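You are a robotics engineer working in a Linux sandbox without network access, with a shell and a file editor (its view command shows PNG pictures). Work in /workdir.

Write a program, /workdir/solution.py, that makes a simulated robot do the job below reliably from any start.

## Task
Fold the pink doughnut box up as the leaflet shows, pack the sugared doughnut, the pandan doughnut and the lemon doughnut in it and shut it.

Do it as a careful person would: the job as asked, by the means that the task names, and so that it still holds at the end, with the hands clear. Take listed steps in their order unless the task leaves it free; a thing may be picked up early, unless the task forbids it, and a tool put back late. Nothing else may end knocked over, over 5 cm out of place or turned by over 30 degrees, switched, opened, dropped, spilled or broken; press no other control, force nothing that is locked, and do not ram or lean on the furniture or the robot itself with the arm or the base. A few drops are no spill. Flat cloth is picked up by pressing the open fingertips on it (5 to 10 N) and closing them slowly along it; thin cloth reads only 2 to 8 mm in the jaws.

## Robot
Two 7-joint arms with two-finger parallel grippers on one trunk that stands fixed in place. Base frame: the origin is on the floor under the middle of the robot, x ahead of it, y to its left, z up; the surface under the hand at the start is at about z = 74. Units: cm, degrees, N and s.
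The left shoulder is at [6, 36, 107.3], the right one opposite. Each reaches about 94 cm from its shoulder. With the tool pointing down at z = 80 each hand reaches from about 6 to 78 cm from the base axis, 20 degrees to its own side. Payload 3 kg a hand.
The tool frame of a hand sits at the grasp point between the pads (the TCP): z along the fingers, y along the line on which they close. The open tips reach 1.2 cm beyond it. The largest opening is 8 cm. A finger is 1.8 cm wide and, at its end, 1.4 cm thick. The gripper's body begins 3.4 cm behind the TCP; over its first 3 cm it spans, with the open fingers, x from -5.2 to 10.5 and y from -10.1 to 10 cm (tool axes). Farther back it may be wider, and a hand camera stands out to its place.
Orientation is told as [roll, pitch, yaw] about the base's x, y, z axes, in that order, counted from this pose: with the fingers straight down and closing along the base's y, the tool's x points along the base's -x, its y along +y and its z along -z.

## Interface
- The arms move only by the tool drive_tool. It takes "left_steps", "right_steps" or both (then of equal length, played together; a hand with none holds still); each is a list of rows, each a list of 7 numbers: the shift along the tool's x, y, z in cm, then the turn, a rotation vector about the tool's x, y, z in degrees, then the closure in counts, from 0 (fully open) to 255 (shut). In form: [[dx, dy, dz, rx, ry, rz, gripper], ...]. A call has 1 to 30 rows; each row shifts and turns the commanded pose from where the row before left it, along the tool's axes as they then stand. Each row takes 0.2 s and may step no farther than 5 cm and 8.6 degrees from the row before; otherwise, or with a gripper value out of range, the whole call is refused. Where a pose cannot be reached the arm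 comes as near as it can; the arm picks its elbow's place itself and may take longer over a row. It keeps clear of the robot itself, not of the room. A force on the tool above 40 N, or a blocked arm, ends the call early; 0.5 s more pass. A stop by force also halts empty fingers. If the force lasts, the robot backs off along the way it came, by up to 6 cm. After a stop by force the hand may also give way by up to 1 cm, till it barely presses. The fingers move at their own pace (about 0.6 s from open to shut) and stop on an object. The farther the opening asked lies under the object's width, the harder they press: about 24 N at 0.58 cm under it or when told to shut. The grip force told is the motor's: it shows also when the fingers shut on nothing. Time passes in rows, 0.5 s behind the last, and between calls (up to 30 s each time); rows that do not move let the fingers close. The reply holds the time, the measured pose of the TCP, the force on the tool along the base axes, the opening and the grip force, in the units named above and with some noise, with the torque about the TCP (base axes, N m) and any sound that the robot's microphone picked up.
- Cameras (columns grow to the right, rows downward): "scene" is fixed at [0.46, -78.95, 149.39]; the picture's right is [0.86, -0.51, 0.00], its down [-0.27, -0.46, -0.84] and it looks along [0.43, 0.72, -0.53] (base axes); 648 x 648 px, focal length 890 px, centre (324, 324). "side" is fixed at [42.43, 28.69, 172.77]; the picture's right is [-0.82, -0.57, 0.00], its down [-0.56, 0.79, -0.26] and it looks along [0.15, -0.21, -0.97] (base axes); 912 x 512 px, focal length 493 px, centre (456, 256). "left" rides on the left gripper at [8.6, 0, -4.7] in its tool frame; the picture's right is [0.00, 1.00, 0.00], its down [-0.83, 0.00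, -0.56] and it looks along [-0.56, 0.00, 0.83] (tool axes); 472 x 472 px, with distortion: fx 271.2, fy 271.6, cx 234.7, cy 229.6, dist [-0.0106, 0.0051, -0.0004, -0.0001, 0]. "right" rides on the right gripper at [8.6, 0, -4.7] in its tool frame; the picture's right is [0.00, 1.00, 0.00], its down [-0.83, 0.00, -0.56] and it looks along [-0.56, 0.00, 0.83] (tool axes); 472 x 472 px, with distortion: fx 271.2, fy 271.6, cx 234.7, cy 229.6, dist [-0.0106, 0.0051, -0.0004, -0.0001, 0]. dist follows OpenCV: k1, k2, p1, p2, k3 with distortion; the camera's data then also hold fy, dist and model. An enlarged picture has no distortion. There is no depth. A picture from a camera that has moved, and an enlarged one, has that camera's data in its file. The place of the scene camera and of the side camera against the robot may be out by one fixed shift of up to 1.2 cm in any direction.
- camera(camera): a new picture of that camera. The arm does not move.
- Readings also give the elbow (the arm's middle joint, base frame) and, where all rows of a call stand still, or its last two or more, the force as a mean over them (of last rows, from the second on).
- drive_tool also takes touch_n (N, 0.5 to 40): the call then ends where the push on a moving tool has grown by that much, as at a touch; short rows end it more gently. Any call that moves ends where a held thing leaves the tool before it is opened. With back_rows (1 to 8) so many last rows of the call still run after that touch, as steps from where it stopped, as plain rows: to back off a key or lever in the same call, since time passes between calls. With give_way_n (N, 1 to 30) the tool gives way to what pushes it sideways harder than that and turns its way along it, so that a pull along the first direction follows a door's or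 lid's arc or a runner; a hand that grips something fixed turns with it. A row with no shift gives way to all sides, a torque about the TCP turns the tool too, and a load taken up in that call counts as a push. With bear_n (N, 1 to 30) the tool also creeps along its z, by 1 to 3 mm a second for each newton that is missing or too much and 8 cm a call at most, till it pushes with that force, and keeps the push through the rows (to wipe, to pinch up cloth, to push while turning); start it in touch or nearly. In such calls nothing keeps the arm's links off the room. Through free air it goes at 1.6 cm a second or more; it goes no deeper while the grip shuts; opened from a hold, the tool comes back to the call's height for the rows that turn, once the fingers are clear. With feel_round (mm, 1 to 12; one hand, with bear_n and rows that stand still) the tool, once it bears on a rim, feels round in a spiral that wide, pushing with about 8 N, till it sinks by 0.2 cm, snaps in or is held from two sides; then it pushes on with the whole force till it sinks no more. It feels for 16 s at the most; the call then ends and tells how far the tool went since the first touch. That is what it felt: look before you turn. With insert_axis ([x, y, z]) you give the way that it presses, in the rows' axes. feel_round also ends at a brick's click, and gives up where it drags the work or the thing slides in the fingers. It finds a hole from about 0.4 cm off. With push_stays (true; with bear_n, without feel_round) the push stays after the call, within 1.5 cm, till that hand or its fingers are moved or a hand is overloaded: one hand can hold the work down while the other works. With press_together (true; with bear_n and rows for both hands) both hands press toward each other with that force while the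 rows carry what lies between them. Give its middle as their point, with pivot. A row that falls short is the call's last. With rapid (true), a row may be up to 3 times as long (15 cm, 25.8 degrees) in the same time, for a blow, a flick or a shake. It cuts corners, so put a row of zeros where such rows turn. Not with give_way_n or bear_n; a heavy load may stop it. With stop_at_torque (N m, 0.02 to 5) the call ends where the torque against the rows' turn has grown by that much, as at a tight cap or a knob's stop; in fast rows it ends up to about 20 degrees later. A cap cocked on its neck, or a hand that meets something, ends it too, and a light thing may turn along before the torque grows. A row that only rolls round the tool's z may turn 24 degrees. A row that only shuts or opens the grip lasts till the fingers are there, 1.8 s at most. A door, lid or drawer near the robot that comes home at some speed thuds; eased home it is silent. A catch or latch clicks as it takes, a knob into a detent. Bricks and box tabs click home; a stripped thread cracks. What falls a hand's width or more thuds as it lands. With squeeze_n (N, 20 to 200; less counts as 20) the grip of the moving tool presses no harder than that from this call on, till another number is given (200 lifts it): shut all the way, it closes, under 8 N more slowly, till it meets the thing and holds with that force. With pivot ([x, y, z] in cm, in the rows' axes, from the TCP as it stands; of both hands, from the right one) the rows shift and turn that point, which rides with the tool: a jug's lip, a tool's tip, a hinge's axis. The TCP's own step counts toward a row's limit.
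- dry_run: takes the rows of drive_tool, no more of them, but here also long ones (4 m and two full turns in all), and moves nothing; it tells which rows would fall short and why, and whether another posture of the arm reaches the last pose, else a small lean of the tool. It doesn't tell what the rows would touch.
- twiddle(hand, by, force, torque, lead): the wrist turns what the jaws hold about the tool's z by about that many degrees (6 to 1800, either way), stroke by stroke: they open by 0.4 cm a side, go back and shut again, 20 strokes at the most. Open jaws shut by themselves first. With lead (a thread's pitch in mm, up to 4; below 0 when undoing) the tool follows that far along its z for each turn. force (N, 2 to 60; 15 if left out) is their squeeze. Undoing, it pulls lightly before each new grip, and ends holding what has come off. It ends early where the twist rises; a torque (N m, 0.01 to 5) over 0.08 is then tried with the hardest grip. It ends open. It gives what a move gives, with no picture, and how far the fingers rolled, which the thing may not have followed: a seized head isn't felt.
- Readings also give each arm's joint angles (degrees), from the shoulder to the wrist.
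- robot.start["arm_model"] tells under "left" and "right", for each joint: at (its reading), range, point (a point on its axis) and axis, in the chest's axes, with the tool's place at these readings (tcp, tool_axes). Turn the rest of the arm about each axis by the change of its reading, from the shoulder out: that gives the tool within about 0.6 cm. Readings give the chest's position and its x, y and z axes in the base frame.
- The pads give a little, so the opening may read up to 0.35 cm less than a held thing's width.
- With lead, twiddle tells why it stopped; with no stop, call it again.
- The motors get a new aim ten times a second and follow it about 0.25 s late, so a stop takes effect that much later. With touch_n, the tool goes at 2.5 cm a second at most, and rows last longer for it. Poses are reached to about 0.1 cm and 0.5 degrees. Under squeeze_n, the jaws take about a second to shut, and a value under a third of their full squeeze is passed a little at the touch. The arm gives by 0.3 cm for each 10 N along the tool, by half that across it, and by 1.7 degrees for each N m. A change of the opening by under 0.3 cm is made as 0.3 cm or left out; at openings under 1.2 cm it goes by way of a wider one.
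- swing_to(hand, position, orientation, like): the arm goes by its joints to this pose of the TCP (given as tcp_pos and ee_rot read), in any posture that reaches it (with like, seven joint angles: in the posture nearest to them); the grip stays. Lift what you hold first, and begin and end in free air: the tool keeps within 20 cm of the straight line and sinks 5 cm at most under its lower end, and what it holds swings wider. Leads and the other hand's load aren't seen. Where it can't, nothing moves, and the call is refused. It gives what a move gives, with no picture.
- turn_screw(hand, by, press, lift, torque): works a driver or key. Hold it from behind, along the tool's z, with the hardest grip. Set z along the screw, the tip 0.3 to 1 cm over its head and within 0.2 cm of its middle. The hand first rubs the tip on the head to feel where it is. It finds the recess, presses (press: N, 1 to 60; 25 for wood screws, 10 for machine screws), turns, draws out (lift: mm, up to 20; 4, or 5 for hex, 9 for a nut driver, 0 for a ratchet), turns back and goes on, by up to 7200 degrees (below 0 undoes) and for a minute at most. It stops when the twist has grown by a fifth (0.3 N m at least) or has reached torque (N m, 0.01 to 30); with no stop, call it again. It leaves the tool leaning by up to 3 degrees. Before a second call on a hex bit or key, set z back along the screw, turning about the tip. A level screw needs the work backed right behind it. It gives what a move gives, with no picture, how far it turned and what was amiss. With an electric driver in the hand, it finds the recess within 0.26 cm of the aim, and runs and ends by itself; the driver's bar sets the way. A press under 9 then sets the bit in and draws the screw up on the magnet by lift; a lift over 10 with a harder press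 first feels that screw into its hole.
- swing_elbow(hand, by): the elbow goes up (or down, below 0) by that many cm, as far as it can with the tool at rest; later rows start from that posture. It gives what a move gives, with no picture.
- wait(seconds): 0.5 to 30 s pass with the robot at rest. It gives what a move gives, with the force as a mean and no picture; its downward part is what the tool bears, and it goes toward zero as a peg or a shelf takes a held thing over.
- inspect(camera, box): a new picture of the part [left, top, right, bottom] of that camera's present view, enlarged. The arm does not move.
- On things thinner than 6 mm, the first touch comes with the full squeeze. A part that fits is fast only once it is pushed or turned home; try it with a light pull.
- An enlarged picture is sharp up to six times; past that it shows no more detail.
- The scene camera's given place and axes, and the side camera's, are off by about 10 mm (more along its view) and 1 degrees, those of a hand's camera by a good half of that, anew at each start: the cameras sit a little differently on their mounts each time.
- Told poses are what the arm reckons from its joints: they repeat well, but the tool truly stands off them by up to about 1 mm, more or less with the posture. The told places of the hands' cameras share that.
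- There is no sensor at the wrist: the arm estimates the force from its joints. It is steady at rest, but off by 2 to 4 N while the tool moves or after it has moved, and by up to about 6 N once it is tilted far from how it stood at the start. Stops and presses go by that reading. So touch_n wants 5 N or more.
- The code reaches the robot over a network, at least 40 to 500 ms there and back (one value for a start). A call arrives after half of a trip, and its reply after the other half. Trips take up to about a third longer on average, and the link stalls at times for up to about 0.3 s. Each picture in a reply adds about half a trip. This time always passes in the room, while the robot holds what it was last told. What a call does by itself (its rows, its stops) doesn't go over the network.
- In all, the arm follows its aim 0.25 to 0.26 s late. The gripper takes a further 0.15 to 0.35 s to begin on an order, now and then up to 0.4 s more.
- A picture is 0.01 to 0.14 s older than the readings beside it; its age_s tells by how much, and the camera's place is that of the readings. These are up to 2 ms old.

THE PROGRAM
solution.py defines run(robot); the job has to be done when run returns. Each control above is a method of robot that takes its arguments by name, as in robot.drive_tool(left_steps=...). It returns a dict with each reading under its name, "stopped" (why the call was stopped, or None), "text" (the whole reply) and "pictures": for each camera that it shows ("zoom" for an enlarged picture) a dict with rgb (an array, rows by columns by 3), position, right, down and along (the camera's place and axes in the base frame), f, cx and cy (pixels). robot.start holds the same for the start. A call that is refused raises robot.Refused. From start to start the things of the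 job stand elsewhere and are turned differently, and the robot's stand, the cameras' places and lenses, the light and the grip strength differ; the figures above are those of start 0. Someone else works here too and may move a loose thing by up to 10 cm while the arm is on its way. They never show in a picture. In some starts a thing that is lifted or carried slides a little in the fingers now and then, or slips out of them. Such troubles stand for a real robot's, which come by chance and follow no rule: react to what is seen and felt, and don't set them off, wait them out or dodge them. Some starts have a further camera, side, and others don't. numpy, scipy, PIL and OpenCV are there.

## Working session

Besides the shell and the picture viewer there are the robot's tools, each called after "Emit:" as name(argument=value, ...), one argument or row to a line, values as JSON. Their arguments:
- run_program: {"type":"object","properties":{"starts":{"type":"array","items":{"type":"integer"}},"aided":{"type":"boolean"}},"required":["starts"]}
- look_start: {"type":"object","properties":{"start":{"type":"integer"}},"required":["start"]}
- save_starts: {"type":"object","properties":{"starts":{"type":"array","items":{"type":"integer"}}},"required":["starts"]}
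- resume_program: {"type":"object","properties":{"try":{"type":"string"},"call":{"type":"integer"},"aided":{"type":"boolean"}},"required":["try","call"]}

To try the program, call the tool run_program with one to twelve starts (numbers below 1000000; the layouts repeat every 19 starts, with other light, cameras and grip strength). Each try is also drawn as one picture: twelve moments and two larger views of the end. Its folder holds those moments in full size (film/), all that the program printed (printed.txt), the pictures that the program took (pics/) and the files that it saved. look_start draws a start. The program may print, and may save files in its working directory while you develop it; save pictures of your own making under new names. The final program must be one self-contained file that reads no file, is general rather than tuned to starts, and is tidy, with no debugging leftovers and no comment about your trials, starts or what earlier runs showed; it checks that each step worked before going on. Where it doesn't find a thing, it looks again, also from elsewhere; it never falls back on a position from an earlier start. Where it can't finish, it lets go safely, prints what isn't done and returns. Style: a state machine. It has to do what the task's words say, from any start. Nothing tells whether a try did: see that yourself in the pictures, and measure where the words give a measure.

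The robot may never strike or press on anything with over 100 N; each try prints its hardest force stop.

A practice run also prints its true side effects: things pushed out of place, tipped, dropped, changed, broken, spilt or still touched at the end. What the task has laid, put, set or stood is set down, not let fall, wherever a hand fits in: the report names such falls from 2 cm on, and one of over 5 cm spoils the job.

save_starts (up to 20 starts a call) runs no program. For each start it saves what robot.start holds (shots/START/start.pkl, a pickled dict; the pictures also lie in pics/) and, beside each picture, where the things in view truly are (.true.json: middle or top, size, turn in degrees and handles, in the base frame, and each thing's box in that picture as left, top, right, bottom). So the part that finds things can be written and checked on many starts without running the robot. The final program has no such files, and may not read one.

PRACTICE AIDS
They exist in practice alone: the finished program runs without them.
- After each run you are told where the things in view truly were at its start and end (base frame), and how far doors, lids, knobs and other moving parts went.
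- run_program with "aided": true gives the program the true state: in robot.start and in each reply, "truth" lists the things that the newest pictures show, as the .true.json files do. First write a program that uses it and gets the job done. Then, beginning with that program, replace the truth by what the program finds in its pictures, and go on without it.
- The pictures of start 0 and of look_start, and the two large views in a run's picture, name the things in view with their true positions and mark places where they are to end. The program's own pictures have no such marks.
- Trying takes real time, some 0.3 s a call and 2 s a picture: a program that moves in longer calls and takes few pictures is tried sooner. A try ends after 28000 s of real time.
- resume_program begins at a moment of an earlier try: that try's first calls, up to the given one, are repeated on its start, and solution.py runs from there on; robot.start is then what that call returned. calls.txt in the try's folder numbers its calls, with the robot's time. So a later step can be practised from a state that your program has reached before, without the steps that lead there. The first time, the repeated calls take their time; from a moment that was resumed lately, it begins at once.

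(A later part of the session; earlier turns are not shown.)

View /tmp/a.png

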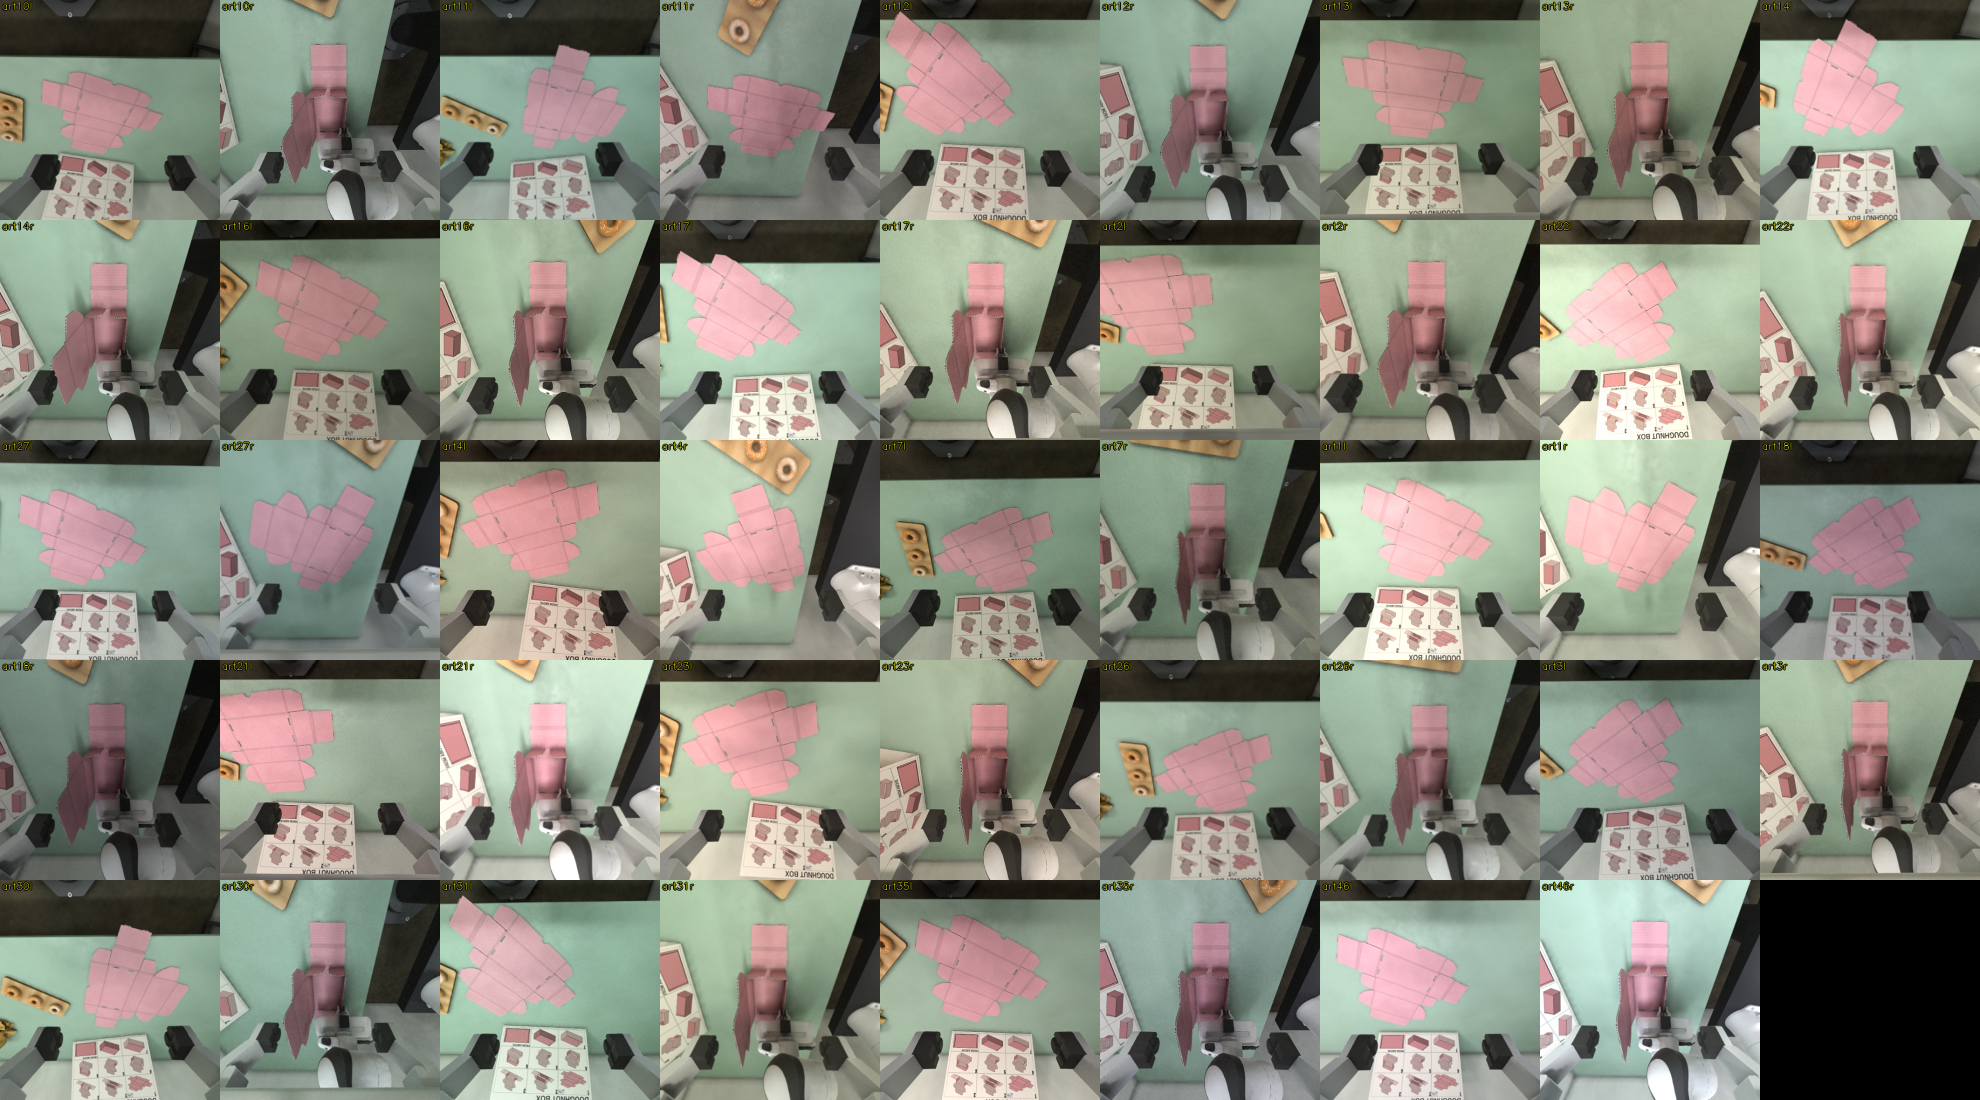

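```bash
cd /workdir; ls; wc -l src/*.py; cat src/aided.py; cat src/dev.py; cat build.sh; cat shotlib.py
```

```text
__pycache__
build.sh
clear.py
fake.py
lg
lib0.py
lib1.py
mont.py
ortho.py
pics
rect.py
runs
shotlib.py
shots
solution.py
src
src_068
src_071
src_072
src_old
start0
v
w
   25 src/aided.py
  202 src/core.py
   56 src/dev.py
   29 src/exp.py
  398 src/job.py
  393 src/moves.py
  330 src/steps.py
 1433 total


# ---------------------------------------------------------------- aided eyes (development only)
TABLE, HALF = 74., .125
EDGES = [30,24,25.5,25,23.5,29,30,29,24.5,40,35,33.5,24.5,25.5,29,29.5,25,30.5,30.5]
BLANKS = [(52.3,26.1,-143),(45.2,28.8,-116),(40,4.5,-85),(46.8,15.1,-56),(41.5,20.3,-73),(43.1,25.9,-90),(51.3,22.4,-108),(53.9,27.4,-67),(47.8,19.6,-115),(59.2,24.7,-126),(54.4,26,-108),(55.9,30.4,-14),(43.5,17.6,-135),(43.2,23.1,-99),(47.8,14,-30),(48.1,13.5,-71),(44.9,26.6,-117),(44.7,18.7,-126),(50.6,24.2,-56)]
NAMES = ['front', 'back', 'lid', 'tuck'] + [h + ' ' + p for h in SIDE for p in ('front ear', 'back ear', 'outer', 'top', 'inner', 'wing')]
class Eyes:
    def __init__(s, robot, H):
        s.robot, s.H, s.box, s.angles, s.loose = robot, H, None, {n: 0. for n in NAMES}, ()
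    def views(s):
        return [s.robot.camera(camera=h) for h in SIDE if s.H.pose(h).p[2] > TABLE + 9]
    def look(s, *free):
        s.views(); s.box = true_box(); s.angles.update(true_angles())
    def find_blank(s, views):
        s.box = true_box(); return True
    def study(s, views):
        s.box = true_box()
        i = np.argmin([np.hypot(*(s.box.o[:2] - b[:2])) + abs(s.box.yaw - b[2]) for b in BLANKS]); s.far = EDGES[i] + 49
        s.doughnuts = {n: np.array(KNOWN[n + ' doughnut']['centre']) for n in DOUGHNUTS}
    def find_doughnuts(s):
        s.robot.camera(camera='right'); s.doughnuts = {n: np.array(KNOWN[n + ' doughnut']['centre']) for n in DOUGHNUTS}
        log('   doughnuts', *[s.box.local(p) for p in s.doughnuts.values()]); return DOUGHNUTS
    def packed(s, n):
        return all(abs(s.box.local(s.doughnuts[n])[:2]) < [10, 5.5])


# ---------------------------------------------------------------- development only
import sys, pickle, time
np.set_printoptions(precision=2, suppress=True, linewidth=200)
LOG = open('log.txt', 'w')
_print = print
def log(*a): _print(*a, file=LOG, flush=True)
def print(*a): _print(*a); log('PRINT', *a)
def panel_name(n):
    return n.replace('pink doughnut box ', '').replace('lid wing', 'wing').replace('wall top', 'top').replace(' wall', '').replace(' flap', '')
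def short(n): return n.replace('right ', 'R').replace('left ', 'L').replace(' ear', 'E')
ATTEMPTS = 3
class Late(Exception): pass
KNOWN = {}; SHOTS = []; JOB = []
def true_box(z=74.):
    t = KNOWN['pink doughnut box']
    return Frame([t['centre'][0], t['centre'][1], z], t['yaw'])
def true_angles(): return {panel_name(n): t['now'] for n, t in KNOWN.items() if 'now' in t}
class Spy:
    def __init__(s, r):
        s.r = r; s.start = r.start; s.Refused = r.Refused; s.n = 0; s.last = {}; s.note(r.start); s.t0 = time.time()
    def note(s, rep):
        for t in rep.get('truth', []): KNOWN[t['name']] = dict(t, call=s.n)
    def __getattr__(s, k):
        f = getattr(s.r, k)
        def g(*a, **kw):
            rep = f(*a, **kw); s.n += 1; s.note(rep)
            if rep.get('clock', 0) > 1600: raise Late
            names, fr = [], sys._getframe(1)
            while fr and fr.f_code.co_name != 'run':
                if fr.f_code.co_name not in ('go', 'move', 'wait', 'views', 'carry', '<listcomp>'): names.append(fr.f_code.co_name)
                fr = fr.f_back
            tag = '/'.join(names[::-1][:3])
            if k == 'camera':
                SHOTS.append(dict(n=s.n, tag=tag, hand=kw['camera'], known={a: dict(b) for a, b in KNOWN.items()}, pose=tuple(JOB[0].H.pose(kw['camera']))[:2] if kw['camera'] in SIDE else None,
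                                  cam={a: b for a, b in rep['pictures'][kw['camera']].items() if a != 'rgb'}))
                pickle.dump(SHOTS, open('shots.pkl', 'wb'))
            if k in ('drive_tool', 'wait', 'swing_to'): s.state(rep, tag + '*' * (k == 'swing_to'), [h for h in SIDE if h + '_steps' in kw or kw.get('hand') == h])
            odd = [l for l in rep['text'].split('\n') if k != 'dry_run' and ('short' in l or 'sound' in l or 'heard' in l or 'microphone' in l or l.startswith('stopped'))]
            if odd: log('   !', s.n, ' '.join(odd)[:200])
            return rep
        return g
    def state(s, rep, tag, hands):
        f = lambda v, k: ','.join(f'{x:.{k}f}' for x in v)
        F = JOB[0].box or Frame([0, 0, 0], 0); A = true_angles()
        ch = {n: a for n, a in A.items() if abs(a - s.last.get(n, 0)) >= 2}; s.last.update(ch)
        b = KNOWN.get('pink doughnut box')
        bs = f"box({f(F.local(b['centre']), 1)})y{wrap(b['yaw'] - F.yaw):.0f}" + (f"t{b['tilt']}" if b['tilt'] else '') + ('' if b['call'] == s.n else '?') if b else ''
        hs = ' '.join(f"{h[0].upper()}({f(F.local(rep[h + '_tcp_pos']), 2 if 'lift' in tag or 'feel' in tag else 1)})F({f(np.array(rep[h + '_wrist_force']) @ F.R, 0)})w{rep[h + '_grip_width']:.1f}J({f(rep[h + '_joint angles'], 0)})" for h in hands)
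        log(f"{s.n} {tag} t{rep['clock']:.0f} {hs} {bs}", ' '.join(f'{short(n)}={a:.0f}' for n, a in sorted(ch.items())))
def run(robot):
    spy = Spy(robot); job = Job(spy); JOB.append(job)
    with suppress(Late): job.run(*START(job))
    log('real seconds', time.time() - spy.t0, 'cpu', time.process_time())
def START(job): return ()
#!/bin/bash
cd /workdir/src && cat "$@" > ../solution.py && python3 -m py_compile ../solution.py
import pickle, glob, os, cv2, numpy as np
def load(run):
    S = pickle.load(open(f'/workdir/runs/{run}/shots.pkl', 'rb'))
    P = sorted((p for p in glob.glob(f'/workdir/runs/{run}/pics/*.png') if not os.path.basename(p).startswith('000')), key=lambda p: int(os.path.basename(p).split('_')[0]))
    for s, p in zip(S, P): s['file'] = p
    return S[:len(P)]
def pic(s): return dict(s['cam'], rgb=cv2.imread(s['file'])[..., ::-1].copy())
def sheet(ims, cols, out, size=None):
    ims = [cv2.resize(i, (size, size), interpolation=cv2.INTER_AREA) if size else i for i in ims]
    ims += [np.zeros_like(ims[0])] * (-len(ims) % cols)
    cv2.imwrite(out, np.vstack([np.hstack(ims[i:i + cols]) for i in range(0, len(ims), cols)])[..., ::-1])
def label(im, t):
    im = np.ascontiguousarray(im); cv2.putText(im, t, (4, 20), 0, .7, (0, 0, 0), 4); cv2.putText(im, t, (4, 20), 0, .7, (255, 255, 0), 1); return im
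```

```bash
cd /workdir; cat src/core.py; cat clear.py | head -80
```

```text
import re
import numpy as np
import cv2
from collections import Counter, namedtuple
from contextlib import suppress
from scipy.optimize import least_squares
from scipy.spatial.transform import Rotation

# ---------------------------------------------------------------- geometry
UP = np.array([0., 0., 1.])
DOWNWARD = np.diag([-1., 1., -1.])
SIDE = {'left': -1, 'right': 1}
OTHER = {'left': 'right', 'right': 'left'}
Pose = namedtuple('Pose', 'p R width', defaults=[None])


class Trouble(Exception):
    """A step did not work."""


def sin(a):
    return np.sin(np.radians(a))


def cos(a):
    return np.cos(np.radians(a))


def unit(v):
    v = np.asarray(v, float)
    return v / np.linalg.norm(v)


def about(axis, angle):
    return Rotation.from_rotvec(unit(axis) * np.radians(angle)).as_matrix()


def wrap(a):
    return (a + 180) % 360 - 180


def ramp(a, *knots):
    """Interpolates between knots given as a0, value0, a1, value1, ..."""
    return float(np.interp(a, knots[0::2], knots[1::2]))


def raised(pose, by):
    return pose._replace(p=pose.p + UP * by)


def turned(pose, axis, angle, centre):
    Q = about(axis, angle)
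    return Pose(centre + Q @ (pose.p - centre), Q @ pose.R, pose.width)


class Frame:
    """A level frame that stands on the table."""

    def __init__(self, origin, yaw):
        self.o, self.yaw, self.R = np.array(origin, float), float(yaw), about(UP, yaw)

    def world(self, p):
        return self.o + np.asarray(p, float) @ self.R.T

    def local(self, p):
        return (np.asarray(p, float) - self.o) @ self.R

    def child(self, x, y, yaw=0):
        return Frame(self.world([x, y, 0]), self.yaw + yaw)

    def pose(self, p, camera, lean=0, toward=None, at=(0, 0, 0), width=None):
        """The tool pose that has its point `at` on p. Upright, the hand has its camera on the
        bearing `camera`; from there it leans by `lean` to the bearing `toward`."""
        toward = camera if toward is None else toward
        R = self.R @ about([-sin(toward), cos(toward), 0], lean) @ about(UP, camera - 180) @ DOWNWARD
        return Pose(self.world(p) - R @ np.asarray(at, float), R, width)


class End:
    """The box's frame as the hand that works at one end has it: x points out of that end, y to the lid."""

    def __init__(self, box, hand):
        self.box, self.hand, self.other, self.k = box, hand, OTHER[hand], SIDE[hand]

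    def bearing(self, b):
        return b if self.k > 0 else 180 - b

    def pose(self, p, camera, lean=0, toward=None, at=(0, 0, 0), width=None):
        toward = camera if toward is None else toward
        return self.box.pose([self.k * p[0], p[1], p[2]], self.bearing(camera), lean, self.bearing(toward),
                             (at[0], self.k * at[1], at[2]), width)


# ---------------------------------------------------------------- motion
SHOULDER = {'left': (6, 36), 'right': (6, -36)}


class Hands:
    """Drives both tools through poses in the base frame and keeps track of their aims."""

    def __init__(self, robot):
        self.robot, self.reply, self.heard = robot, robot.start, 0
        self.closure = {h: self.counts(self.width(h)) for h in SIDE}
        self.aim = {h: self.pose(h) for h in SIDE}

    @staticmethod
    def counts(width):
        return int(round(255 * (1 - np.clip(width, 0, 8) / 8)))

    def pose(self, hand):
        R = Rotation.from_euler('xyz', self.reply[hand + '_ee_rot'], degrees=True).as_matrix()
        return Pose(np.array(self.reply[hand + '_tcp_pos'], float), R @ DOWNWARD)

    def force(self, hand):
        return np.array(self.reply[hand + '_wrist_force'], float)

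    def width(self, hand):
        return float(self.reply[hand + '_grip_width'])

    def cut(self, ways, step, turn):
        """Cuts the ways into poses one row apart, in step with each other."""
        legs = max(len(w) for w in ways.values())
        ways = {h: [self.aim[h]] + list(w) + [w[-1]] * (legs - len(w)) for h, w in ways.items()}
        poses = {h: [] for h in ways}
        for i in range(legs):
            shift = {h: w[i + 1].p - w[i].p for h, w in ways.items()}
            spin = {h: Rotation.from_matrix(w[i].R.T @ w[i + 1].R).as_rotvec() for h, w in ways.items()}
            n = max(max(np.linalg.norm(shift[h]) / step, np.degrees(np.linalg.norm(spin[h])) / turn) for h in ways)
            n = max(1, int(np.ceil(n - 1e-6)))
            for h, w in ways.items():
                poses[h] += [Pose(w[i].p + shift[h] * k / n, w[i].R @ Rotation.from_rotvec(spin[h] * k / n).as_matrix(),
                                  w[i + 1].width) for k in range(1, n + 1)]
        return poses

    def rows(self, hand, poses):
        rows, last, closure = [], self.aim[hand], self.closure[hand]
        for pose in poses:
            closure = closure if pose.width is None else self.counts(pose.width)
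            spin = Rotation.from_matrix(last.R.T @ pose.R).as_rotvec(degrees=True)
            rows.append([*map(float, last.R.T @ (pose.p - last.p)), *map(float, spin), closure])
            last = pose
        return rows

    def move(self, ways, step=4.5, turn=8.):
        """Follows the ways. If card springs out of the jaws or jolts the hand, which ends a call,
        the rest is driven anew."""
        poses, jolts = self.cut(ways, step, turn), 0
        while any(poses.values()):
            rows = {h: self.rows(h, p[:30]) for h, p in poses.items()}
            self.note(self.robot.drive_tool(**{h + '_steps': r for h, r in rows.items()}))
            stopped, short = self.reply['stopped'], 'short' in self.reply['text']
            done = int(re.search(r'row (\d+)', stopped).group(1)) if stopped and 'row ' in stopped else 30
            for h, r in rows.items():
                self.closure[h], self.aim[h] = r[:done][-1][6], poses[h][:done][-1]._replace(width=None)
            poses = {h: p[done:] for h, p in poses.items()}
            if stopped or short:
                meant, self.aim = self.aim, {h: self.pose(h) for h in SIDE}
                jolts += self.jolted(meant)
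                if short or jolts > 3 or not ('held thing' in stopped or self.jolted(meant)):
                    raise Trouble(stopped or 'a pose is out of reach')
                poses = self.cut({h: [meant[h]] + poses.get(h, []) for h in SIDE}, step, turn)

    def note(self, reply):
        self.reply = reply
        self.heard += reply['text'].count('click')

    def jolted(self, meant):
        """Tells a brief jolt, after which both hands are still about where they should be, from an obstacle."""
        force = re.search(r'limit at (\d+) N', self.reply['stopped'] or '')
        return bool(force) and int(force.group(1)) < 44 and all(
            np.linalg.norm(self.pose(h).p - meant[h].p) < 1.6 for h in SIDE)

    def settle(self, hand):
        """In free air: swings a strayed elbow back to the outer side and takes the aim from the readings."""
        joints, (x, y) = np.array(self.reply[hand + '_joint angles']), self.pose(hand).p[:2] - SHOULDER[hand]
        strayed = joints[0] - (np.degrees(np.arctan2(SIDE[hand] * y, x)) - 12)
        if not -30 < strayed < 16:
            with suppress(self.robot.Refused):
                self.note(self.robot.swing_to(hand=hand, position=list(self.reply[hand + '_tcp_pos']),
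                                              orientation=list(self.reply[hand + '_ee_rot']),
                                              like=list(joints + strayed * np.array([-1, 0, 1, 0, 0, 0, 0]))))
        self.aim[hand] = self.pose(hand)

    def go(self, hand, *poses, **options):
        self.move({hand: poses}, **options)

    def shifted(self, hand, by, width=None):
        return Pose(self.aim[hand].p + np.asarray(by, float), self.aim[hand].R, width)

    def wait(self, seconds):
        for start in np.arange(0, seconds, 30):
            self.note(self.robot.wait(seconds=float(min(30, seconds - start))))

    def press(self, hand, pose, force):
        """Comes down on the pose from just above it and bears on with about that force."""
        self.go(hand, raised(pose, .8))
        idle = self.force(hand)[2]
        self.go(hand, raised(pose, -force / 45), step=.3)
        for _ in range(3):
            missing = force - (self.force(hand)[2] - idle)
            if abs(missing) > 3:
                self.go(hand, self.shifted(hand, -UP * np.clip(missing / 40, -.3, .3)), step=.15)
"""Offline clearance of a hand against the box's panels (box frame = base frame)."""
import numpy as np, cv2
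def rot(axis, a):
    axis = np.array(axis, float); axis /= np.linalg.norm(axis)
    return cv2.Rodrigues(axis * np.radians(a))[0]
def mirror(P): return [(-x, y) for x, y in P]
EAR = [(10.5,11.95),(13.3,11.75),(15.75,10.35),(15.75,6.4),(15.35,6.0),(10.5,6.0)]
WING = [(9.7,22.45),(15.3,20.45),(15.3,17.05),(14.3,15.6),(13.3,14.4),(12.3,13.4),(10.7,12.55),(9.7,12.4)]
R = lambda x0, x1, y0, y1: [(x0,y0),(x1,y0),(x1,y1),(x0,y1)]
P = {'base': (None, None, None, R(-10.82,10.82,-5.65,5.65)),
     'front': ('base', (0,-5.65), (-1,0), R(-10.5,10.5,-12.15,-5.65)),
     'back': ('base', (0,5.65), (1,0), R(-10.5,10.5,5.65,12.16)),
     'lid': ('back', (0,12.16), (1,0), R(-9.8,9.8,12.16,23.11)),
     'tuck': ('lid', (0,23.11), (1,0), [(-9.27,23.11),(9.27,23.11),(9.27,26.6),(8.57,28.3),(6.87,29),(-6.87,29),(-8.57,28.3),(-9.27,26.6)])}
for s, k in (('R', 1), ('L', -1)):
    m = (lambda Q: Q) if k > 0 else mirror
    P[s+'frontE'] = ('front', (k*10.5,0), (0,-k), m([(x,-y) for x, y in EAR]))
    P[s+'backE'] = ('back', (k*10.5,0), (0,-k), m(EAR))
    P[s+'outer'] = ('base', (k*10.82,0), (0,-k), m(R(10.82,17.34,-5.8,5.8)))
    P[s+'top'] = (s+'outer', (k*17.34,0), (0,-k), m(R(17.34,18,-5.4,5.4)))
    P[s+'inner'] = (s+'top', (k*18,0), (0,-k), m(R(18,24.4,-5.3,5.3)))
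    P[s+'wing'] = ('lid', (k*9.7,0), (0,-k), m(WING))
def samples(poly, d=.3):
    poly = np.array(poly, np.float32); out = []
    for a, b in zip(poly, np.roll(poly, -1, 0)):
        n = int(np.linalg.norm(b - a) / d) + 1; out += [a + (b - a) * i / n for i in range(n)]
    lo, hi = poly.min(0), poly.max(0)
    out += [(x, y) for x in np.arange(lo[0], hi[0], 2*d) for y in np.arange(lo[1], hi[1], 2*d) if cv2.pointPolygonTest(poly, (float(x), float(y)), False) > 0]
    return np.c_[np.array(out), np.full(len(out), .125)]
PTS = {n: samples(v[3]) for n, v in P.items()}
FOLDED = dict(front=90, back=90, **{s+n: 90 for s in 'RL' for n in ('frontE','backE','outer','top','inner')})
def place(ang):
    T = {}
    for n, (par, pt, ax, _) in P.items():
        if par is None: T[n] = (np.eye(3), np.zeros(3)); continue
        Q = rot([*ax, 0], ang.get(n, 0)); c = np.array([*pt, .125]); R0, t0 = T[par]
        T[n] = (R0 @ Q, R0 @ (c - Q @ c) + t0)
    return {n: PTS[n] @ T[n][0].T + T[n][1] for n in P}
def sbox(p, lo, hi):
    q = np.maximum(np.array(lo) - p, p - np.array(hi))
def parts(p, w):
    a = p.copy(); a[:, 1] = abs(a[:, 1]) - w / 2
    s = a.copy(); s[:, 1] -= np.interp(-s[:, 2], [.5, 2.2], [0, 1.22])
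    b = p.copy(); b[:, 0] = abs(b[:, 0]) - np.interp(-b[:, 2], [3.4, 6], [2, 3.1])
    A, B = np.array([3, 0, -9.]), np.array([9.3, 0, -6.4]); t = np.clip((p - A) @ (B - A) / ((B - A) @ (B - A)), 0, 1)
    cyl = np.c_[np.hypot(p[:, 0], p[:, 1]), 0 * p[:, 0], p[:, 2]]
    return {'tip': sbox(a, [-.88, 0, -.5], [.88, 1.38, 1.25]), 'finger': sbox(s, [-.88, 0, -3.4], [.88, 1.38, -.5]),
            'body': sbox(b, [-9, -10.2, -12.6], [0, 10.2, -3.4]), 'black': sbox(p, [-5.2, -1.6, -8.9], [-2.7, 1.6, -4.6]),
            'cam': np.linalg.norm(p - B, axis=1) - 2, 'stalk': np.linalg.norm(p - A - t[:, None] * (B - A), axis=1) - .6,
            'wrist': sbox(cyl, [-9, -9, -30], [5.5, 9, -12.6])}
TABLE = np.array([(x, y, 0) for x in np.arange(-45, 45, .7) for y in np.arange(-35, 35, .7)])
def clearance(pose, w, ang, limit=1.0, extra={}):
    out = []
    for n, Q in {**place(ang), 'table': TABLE, **extra}.items():
        for k, d in parts((Q - pose.p) @ pose.R, w).items():
            m = d.min() - (.125 if n in P else 0)
            if m < limit: out.append((round(float(m), 1), k, n))
    return ' '.join(f'{k}/{n}:{m}' for m, k, n in sorted(out))
```

```bash
cd /workdir; cat src/job.py
```

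```text
# ---------------------------------------------------------------- the job
# What has to stay off the serving board in each place: (half length, front, back) in the box's frame.
FLAT_ZONE = ((25.5, -7, 7), (16.5, -8, 29))
FLAP_ZONE = ((27.5, -8.5, 8.5),)
BOX_ZONE = ((15, -6, 12),)
ATTEMPTS = 5
DOUGHNUTS = ('sugared', 'pandan', 'lemon')
Place = namedtuple('Place', 'x y z lean')    # for a doughnut in the box: where the TCP lets go, and how the hand leans
PLACES = (Place(0, 1.6, 3.85, 8), Place(-4.15, -1.9, 3.7, 0), Place(4.15, -1.9, 3.7, 0))


def clearance(box, zone, points):
    x, y, _ = box.local(points).T
    return min(np.hypot(np.maximum(abs(x) - half, 0), y - np.clip(y, front, back)).min() for half, front, back in zone)


def apart(a, b):
    """How far the card of a box moves between two frames."""
    return np.linalg.norm(a.o - b.o) + abs(wrap(a.yaw - b.yaw)) / 4


class Job:
    """The state machine. A state acts, looks at what came of it and names the next state, or raises Trouble."""

    def __init__(self, robot):
        self.robot, self.H = robot, Hands(robot)
        self.eyes = Eyes(robot, self.H)
        self.grip, self.failures = None, Counter()

    @property
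    def box(self):
        return self.eyes.box

    def run(self, state=('survey',)):
        while state:
            try:
                if self.failures[state]:
                    self.recover()
                state = getattr(self, state[0])(*state[1:])
            except (Trouble, self.robot.Refused) as trouble:
                self.failures[state] += 1
                print(f'{" ".join(state)}: {trouble}')
                if self.failures[state] >= ATTEMPTS:
                    return self.give_up(state)
        print('The box is folded, packed and shut.')

    def recover(self):
        self.withdraw()
        if self.box:
            self.eyes.look(*self.eyes.loose)

    def give_up(self, state):
        try:
            self.withdraw()
        except (Trouble, self.robot.Refused) as trouble:
            print(f'The hands are not clear: {trouble}')
        print(f'Not done: {" ".join(state)} and all that comes after it.')

    # ------------------------------------------------------------ hands to and from the box
    def lookout(self, hand):
        """High over that end of the box, with the camera looking along it."""
        return End(Frame(self.box.o, -90), hand).pose([21, 0, 35], 0, width=8)

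    def post(self, *hands):
        """Sends free hands up to their lookouts."""
        H = self.H
        H.move({h: [Pose(np.r_[H.aim[h].p[:2], max(H.aim[h].p[2], TABLE + 28)], H.aim[h].R), self.lookout(h)]
                for h in hands})
        for hand in hands:
            H.settle(hand)

    def let_go(self):
        H, hand, self.grip = self.H, self.grip[1], None
        H.go(hand, H.shifted(hand, 0, max(3.5, H.width(hand))))
        H.go(hand, H.shifted(hand, -7.5 * H.aim[hand].R[:, 2]))
        return hand

    def release(self):
        if self.grip:
            self.post(self.let_go())

    def withdraw(self):
        """Takes both hands away from wherever they are; one that is hemmed in gets a second turn."""
        H, waiting = self.H, sorted(SIDE, key=lambda h: bool(self.grip) and h == self.grip[1])
        self.grip = None
        for hand in waiting:
            pinching = .1 < H.width(hand) < 2 and H.reply[hand + '_grip_force'] > 5
            if self.box and H.aim[hand].p[2] < TABLE + 27:
                with suppress(Trouble):
                    H.go(hand, H.shifted(hand, 0, 3.5 if pinching else None))
                    H.go(hand, H.shifted(hand, -8 * H.aim[hand].R[:, 2]), step=2)
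        for hand in 2 * waiting if self.box else ():
            with suppress(Trouble):
                out = H.aim[hand].p[:2] - [0, 6 * SIDE[hand]] - SHOULDER[hand]
                spot = SHOULDER[hand] + unit(out) * np.clip(np.linalg.norm(out), 35, 70)
                H.go(hand, Pose(np.r_[spot, max(H.aim[hand].p[2], TABLE + 28)], H.aim[hand].R), self.lookout(hand))
                H.settle(hand)
                waiting = [h for h in waiting if h != hand]
            if not waiting:
                break

    def approach(self, hand, way):
        """Brings a hand near along way(box), and again if the box has been moved in the meantime."""
        for _ in range(4):
            box, (high, *lower) = self.box, way(self.box)
            self.H.go(hand, high)
            self.H.settle(hand)
            self.H.go(hand, *lower)
            self.eyes.look()
            if apart(box, self.box) < 1.2:
                return
            self.post(hand)
        raise Trouble('the box does not stay in its place')

    def hold(self, kind, hand):
        """Has the other hand hold the box, in one of four ways, for work at this hand's end."""
        H, holder = self.H, OTHER[hand]
        if self.grip != (kind, holder):
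            self.release()
            if kind == 'rim':
                self.approach(holder, lambda box: [rim_press(End(box, hand), z) for z in (16, 3)])
                H.press(holder, rim_press(End(self.box, hand)), 22)
            elif kind == 'side':
                self.approach(holder, lambda box: [side_grip(End(box, hand), *yz, 4.5) for yz in ((-10, 19), (-6, 5))])
                pinch_side(H, End(self.box, hand))
            else:
                y = -11 if self.eyes.angles['back'] > 30 else -7.5
                self.approach(holder, lambda box: [front_grip(End(box, hand), kind == 'front', *yz, 7)
                                                   for yz in ((y, 22), (y, 12), (-7.5, 6))])
                pinch_front(H, End(self.box, hand), kind == 'front')
                self.eyes.angles['front'] = 90
            self.grip = kind, holder
            self.eyes.look()
        return End(self.box, hand)

    def tow(self, x, y, yaw, zone):
        """Tows the box by its front wall to the first place left of (x, y) that it can reach clear of the board."""
        start, doughnuts = self.box, list(self.eyes.doughnuts.values())
        needed = min(7.7, clearance(start, zone, doughnuts) - .2)
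        yaw = start.yaw + wrap(yaw - start.yaw)
        for y in np.arange(y, y + 30, .5):
            goal, turn = Frame([x, y, TABLE], yaw), Frame([min(x, start.o[0]), y, TABLE], start.yaw)
            passed = [Frame(a.o + k * (b.o - a.o), a.yaw + k * (b.yaw - a.yaw))
                      for a, b in ((start, turn), (turn, goal)) for k in np.linspace(0, 1, 15)]
            if clearance(goal, zone, doughnuts) > 7.7 and all(clearance(f, zone, doughnuts) > needed for f in passed):
                break
        if apart(start, goal) > 3:
            cramped = min(np.hypot(*(f.world([5, -8, 0])[:2] - SHOULDER['left'])) for f in (start, goal)) < 29
            idle = 'left' if cramped else 'right'
            self.release()
            aside, grips = self.lookout(idle), [f.world([5, -8, 0])[1] * SIDE[idle] for f in (start, turn, goal)]
            aside.p[1] = SIDE[idle] * (min(grips) - 20)
            self.H.go(idle, aside)
            E = self.hold('tow', idle)
            self.H.go(E.other, *[front_grip(End(f, E.hand), False) for f in (turn, goal)], step=1.5, turn=5)
            self.eyes.box = goal
            self.release()
            self.eyes.look()
            if apart(self.box, goal) > 3:
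                raise Trouble('the box has not come along')

    def verify(self, least, **expected):
        """Looks at the panels that were just folded."""
        self.eyes.angles.update(expected)
        self.eyes.look(*expected)
        for panel in expected:
            if self.eyes.angles[panel] < least:
                raise Trouble(f'the panel "{panel}" stands at {self.eyes.angles[panel]:.0f} degrees')

    # ------------------------------------------------------------ doughnuts
    def seek(self, name):
        """Looks for a doughnut from over its last place, then from farther round."""
        H, eyes = self.H, self.eyes
        last, box = eyes.doughnuts[name][:2], self.box.o[:2]
        for x, y in (last - [8, 0], box - [6, 6], box - [8, 22], last - [14, 12], last - [-2, 12], box - [16, 0]):
            H.go('right', raised(H.aim['right'], max(0, TABLE + 26 - H.aim['right'].p[2])),
                 Pose(np.array([np.clip(x, 30, 62), min(y, 18), TABLE + 28]), DOWNWARD, 7.5))
            if name in eyes.find_doughnuts():
                return
        raise Trouble(f'the {name} doughnut is nowhere to be seen')

    def free_place(self):
        """The first place in the box that no doughnut lies on."""
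        inside = [self.box.local(p) for name, p in self.eyes.doughnuts.items() if self.eyes.packed(name)]
        return max(PLACES, key=lambda place: min([4.6] + [np.hypot(*(p[:2] - place[:2])) for p in inside]))

    def grip_bearing(self, name):
        """The hand's turn that keeps its fingers off the other doughnuts and its body off the box."""
        spot, others = self.eyes.doughnuts[name], [p for n, p in self.eyes.doughnuts.items() if n != name]

        def room(turn):
            across = np.outer([-1, 1], [-sin(turn), cos(turn), 0])
            fingers = min(np.hypot(*(spot + 4.5 * a - p)[:2]) for a in across for p in others) - 3.4
            return min(.5, fingers, clearance(self.box, ((11, -6, 12),), spot + 10 * across) - 3)
        return max((0, 20, -20, 40, -40, 60, -60, 80), key=room) - 90

    def take(self, name, lean):
        H, eyes = self.H, self.eyes

        def over(height, back=0):
            return Frame(eyes.doughnuts[name], bearing).pose([0, -back, height], -90, lean)
        for height, back in ((12, 4), (6, 1)):
            for _ in range(3):
                spot, bearing = eyes.doughnuts[name], self.grip_bearing(name)
                H.go('right', over(height, back))
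                if name not in eyes.find_doughnuts():
                    raise Trouble(f'the {name} doughnut is no longer in its place')
                if np.linalg.norm(eyes.doughnuts[name] - spot) < 2:
                    break
        H.go('right', over(4), over(.8), step=2)
        grip_doughnut(H, over(.8))
        H.go('right', over(5), step=1.5)

    def put(self, name, place):
        H, eyes = self.H, self.eyes
        x, y, z, lean = place

        def over(y, z, width=None, x=x):
            return self.box.pose([x, y, z], -90, lean, width=width)

        def carry(*poses, step):
            H.go('right', *poses, step=step)
            if not holds_doughnut(H):
                raise Trouble(f'the {name} doughnut has slipped out of the fingers')
        carry(over(-4, 7.5, x=23), step=2.5)
        eyes.look()
        carry(over(-4, 11.5, x=22), over(-4, 11.5), step=2.5)
        eyes.look()
        front = min(y, -.5)
        H.go('right', over(front, 11), over(front, z + 2), over(min(y, .5), z + .5), over(y, z), step=1)
        H.go('right', *[over(y, z, 5.8)] * 3)
        eyes.doughnuts[name] = self.box.world([x, y, 1.35])
        H.go('right', over(min(y, .5), z + 1), over(front, z + 4), over(front, 14, 7.5), step=2)
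        H.go('right', self.box.pose([x, -3, 24], -90, width=8))
        if name not in eyes.find_doughnuts() or not eyes.packed(name):
            raise Trouble(f'the {name} doughnut is not in the box')

    # ------------------------------------------------------------ the states
    def survey(self):
        H, eyes = self.H, self.eyes
        for y in (0, 14, -14):
            H.move({h: [Pose(np.array([33, 10 + y - 18 * SIDE[h], TABLE + 38]), DOWNWARD, 8)] for h in SIDE})
            views = eyes.views()
            if eyes.find_blank(views):
                break
        else:
            raise Trouble('the flat box is nowhere to be seen')
        middle = Frame(self.box.world([0, 5, 0]), -90)
        H.move({h: [End(middle, h).pose([16, -8, 25], -45)] for h in SIDE})
        views += eyes.views()
        self.post(*SIDE)
        eyes.study(views + eyes.views())
        return 'raise_front',

    def at_front(self, x, y, bearing):
        """One hand presses on the blank while the other comes round to its front wall.
        Gives that hand, the wall's hinge and the way that the hand came."""
        hand = 'right' if np.hypot(*(self.box.world([0, -20, 0])[:2] - SHOULDER['right'])) < 78 else 'left'
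        k = SIDE[hand]
        self.approach(OTHER[hand], lambda box: [presser(box, -k * x, y, 90 + k * bearing, z) for z in (20, 4)])
        self.H.press(OTHER[hand], presser(self.box, -k * x, y, 90 + k * bearing), 24)
        hinge = self.box.child(3 * k, -5.65, -90)
        aside = Frame(self.box.world([0, -14, 0]), np.clip(self.box.yaw, -120, -60))
        way = [Pose(aside.world(p), hinge.pose([0, 0, 0], 0).R, 0) for p in ([24 * k, 2, 22], [14 * k, -2, 11])]
        self.H.go(hand, *way)
        return hand, hinge, way

    def raise_front(self):
        if self.eyes.angles['front'] < 12:
            hand, hinge, way = self.at_front(0, 7, 90)
            lift_front(self.H, hand, hinge)
            self.H.go(hand, *way[::-1])
            self.post(*SIDE)
            self.verify(12, front=25)
        return 'front_wall',

    def front_wall(self):
        hand, hinge, way = self.at_front(4, 9.5, 45)
        crease_front(self.H, hand, hinge, int(np.clip(self.eyes.angles['front'] - 5, 15, 60)))
        self.H.go(hand, *way[::-1])
        self.post(*SIDE)
        self.verify(80, front=87)
        return 'turn_blank',

    def turn_blank(self):
        self.tow(self.eyes.far - 37, 16, -45, FLAT_ZONE)
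        return 'back_wall',

    def back_wall(self):
        H = self.H
        self.approach('right', lambda box: [presser(box, 20, 0, 0, z) for z in (22, 4)])
        H.press('right', presser(self.box, 20, 0, 0), 20)
        fold_back(H, self.box, self.eyes.angles['back'])
        self.post(*SIDE)
        self.verify(76, back=86)
        return 'square_blank',

    def square_blank(self):
        self.tow(min(51, self.eyes.far - 24), 20, -90, FLAP_ZONE)
        return 'ears', 'right'

    def ears(self, hand):
        E, angles = self.hold('front', hand), self.eyes.angles
        if angles[hand + ' front ear'] < 65:
            fold_front_ear(self.H, E)
        if angles[hand + ' back ear'] < 65:
            fold_back_ear(self.H, E)
        self.post(hand)
        self.verify(65, **{hand + ' front ear': 88, hand + ' back ear': 85})
        return ('ears', 'left') if hand == 'right' else ('raise_flap', 'left')

    def raise_flap(self, hand):
        if self.eyes.angles[hand + ' outer'] < 22:
            lift_flap(self.H, self.hold('front', hand))
            self.post(hand)
            self.verify(22, **{hand + ' outer': 35})
        return 'side_wall', hand

    def side_wall(self, hand):
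        H, E, angles = self.H, self.hold('front', hand), self.eyes.angles
        heard, rolled = H.heard, angles[hand + ' top'] + angles[hand + ' inner'] > 45
        if rolled:
            stand_rolled_flap(H, E, angles[hand + ' outer'])
        else:
            if angles['back'] + angles['lid'] > (86 if hand == 'right' else 92):
                tip_lid(H, E)
                angles['lid'] = -8
            stand_flap(H, E)
        if hand == 'left':
            self.let_go()
            prop_back(H, E, angles['back'], angles['lid'])
        if not rolled:
            roll_flap(H, E)
        for _ in range(3):
            work_wall(H, E, CLAMP)
            if H.width(hand) < 1.3:
                push_home(H, E)
            if H.heard == heard:
                work_wall(H, E, EASE)
            if H.heard > heard:
                break
        leave_wall(H, E) if H.heard > heard else unroll_flap(H, E)
        if not self.grip:
            leave_back(H, E)
        self.post(*([hand] if self.grip else SIDE))
        angles.update({hand + ' ' + p: 90 for p in ('front ear', 'back ear')}, back=90)
        self.verify(60, **{hand + ' ' + p: 90 for p in ('outer', 'top', 'inner')})
        if H.heard == heard and self.failures['side_wall', hand] < 2:
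            raise Trouble('the tabs have not clicked into their slots')
        return ('raise_flap', 'right') if hand == 'left' else ('bring_near',)

    def bring_near(self):
        if self.box.o[1] > 24:
            self.tow(min(50, self.eyes.far - 24), 20, -90, BOX_ZONE)
        return 'wing', 'right'

    def wing(self, hand):
        fold_wing(self.H, self.hold('front' if hand == 'right' else 'side', hand), self.eyes.angles['lid'])
        self.post(hand)
        self.verify(84, **{hand + ' wing': 92})
        return ('wing', 'left') if hand == 'right' else ('tuck',)

    def tuck(self):
        angles = self.eyes.angles
        fold_tuck(self.H, self.hold('side', 'left'), angles['lid'], angles['tuck'])
        self.post('left')
        angles.update(lid=-38, tuck=77)
        self.release()
        self.eyes.look('lid', 'tuck')
        if angles['tuck'] < 62 or angles['lid'] > -24:
            raise Trouble('the tuck flap is not creased or the lid is not wide open')
        return 'pack', DOUGHNUTS[0]

    def pack(self, name):
        H, eyes = self.H, self.eyes
        self.seek(name)
        if not eyes.packed(name):
            place = self.free_place()
            self.take(name, place.lean)
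            self.put(name, place)
        return ('shut',) if name == DOUGHNUTS[-1] else ('pack', DOUGHNUTS[DOUGHNUTS.index(name) + 1])

    def shut(self):
        self.post('right')
        self.eyes.look('lid', 'tuck')
        angles = self.eyes.angles
        shut_lid(self.H, self.hold('rim', 'left'), angles['lid'], angles['tuck'])
        self.post('left')
        angles.update(lid=90, tuck=90)
        self.release()
        self.H.wait(20)
        self.verify(85, lid=90)


def run(robot):
    Job(robot).run()
```

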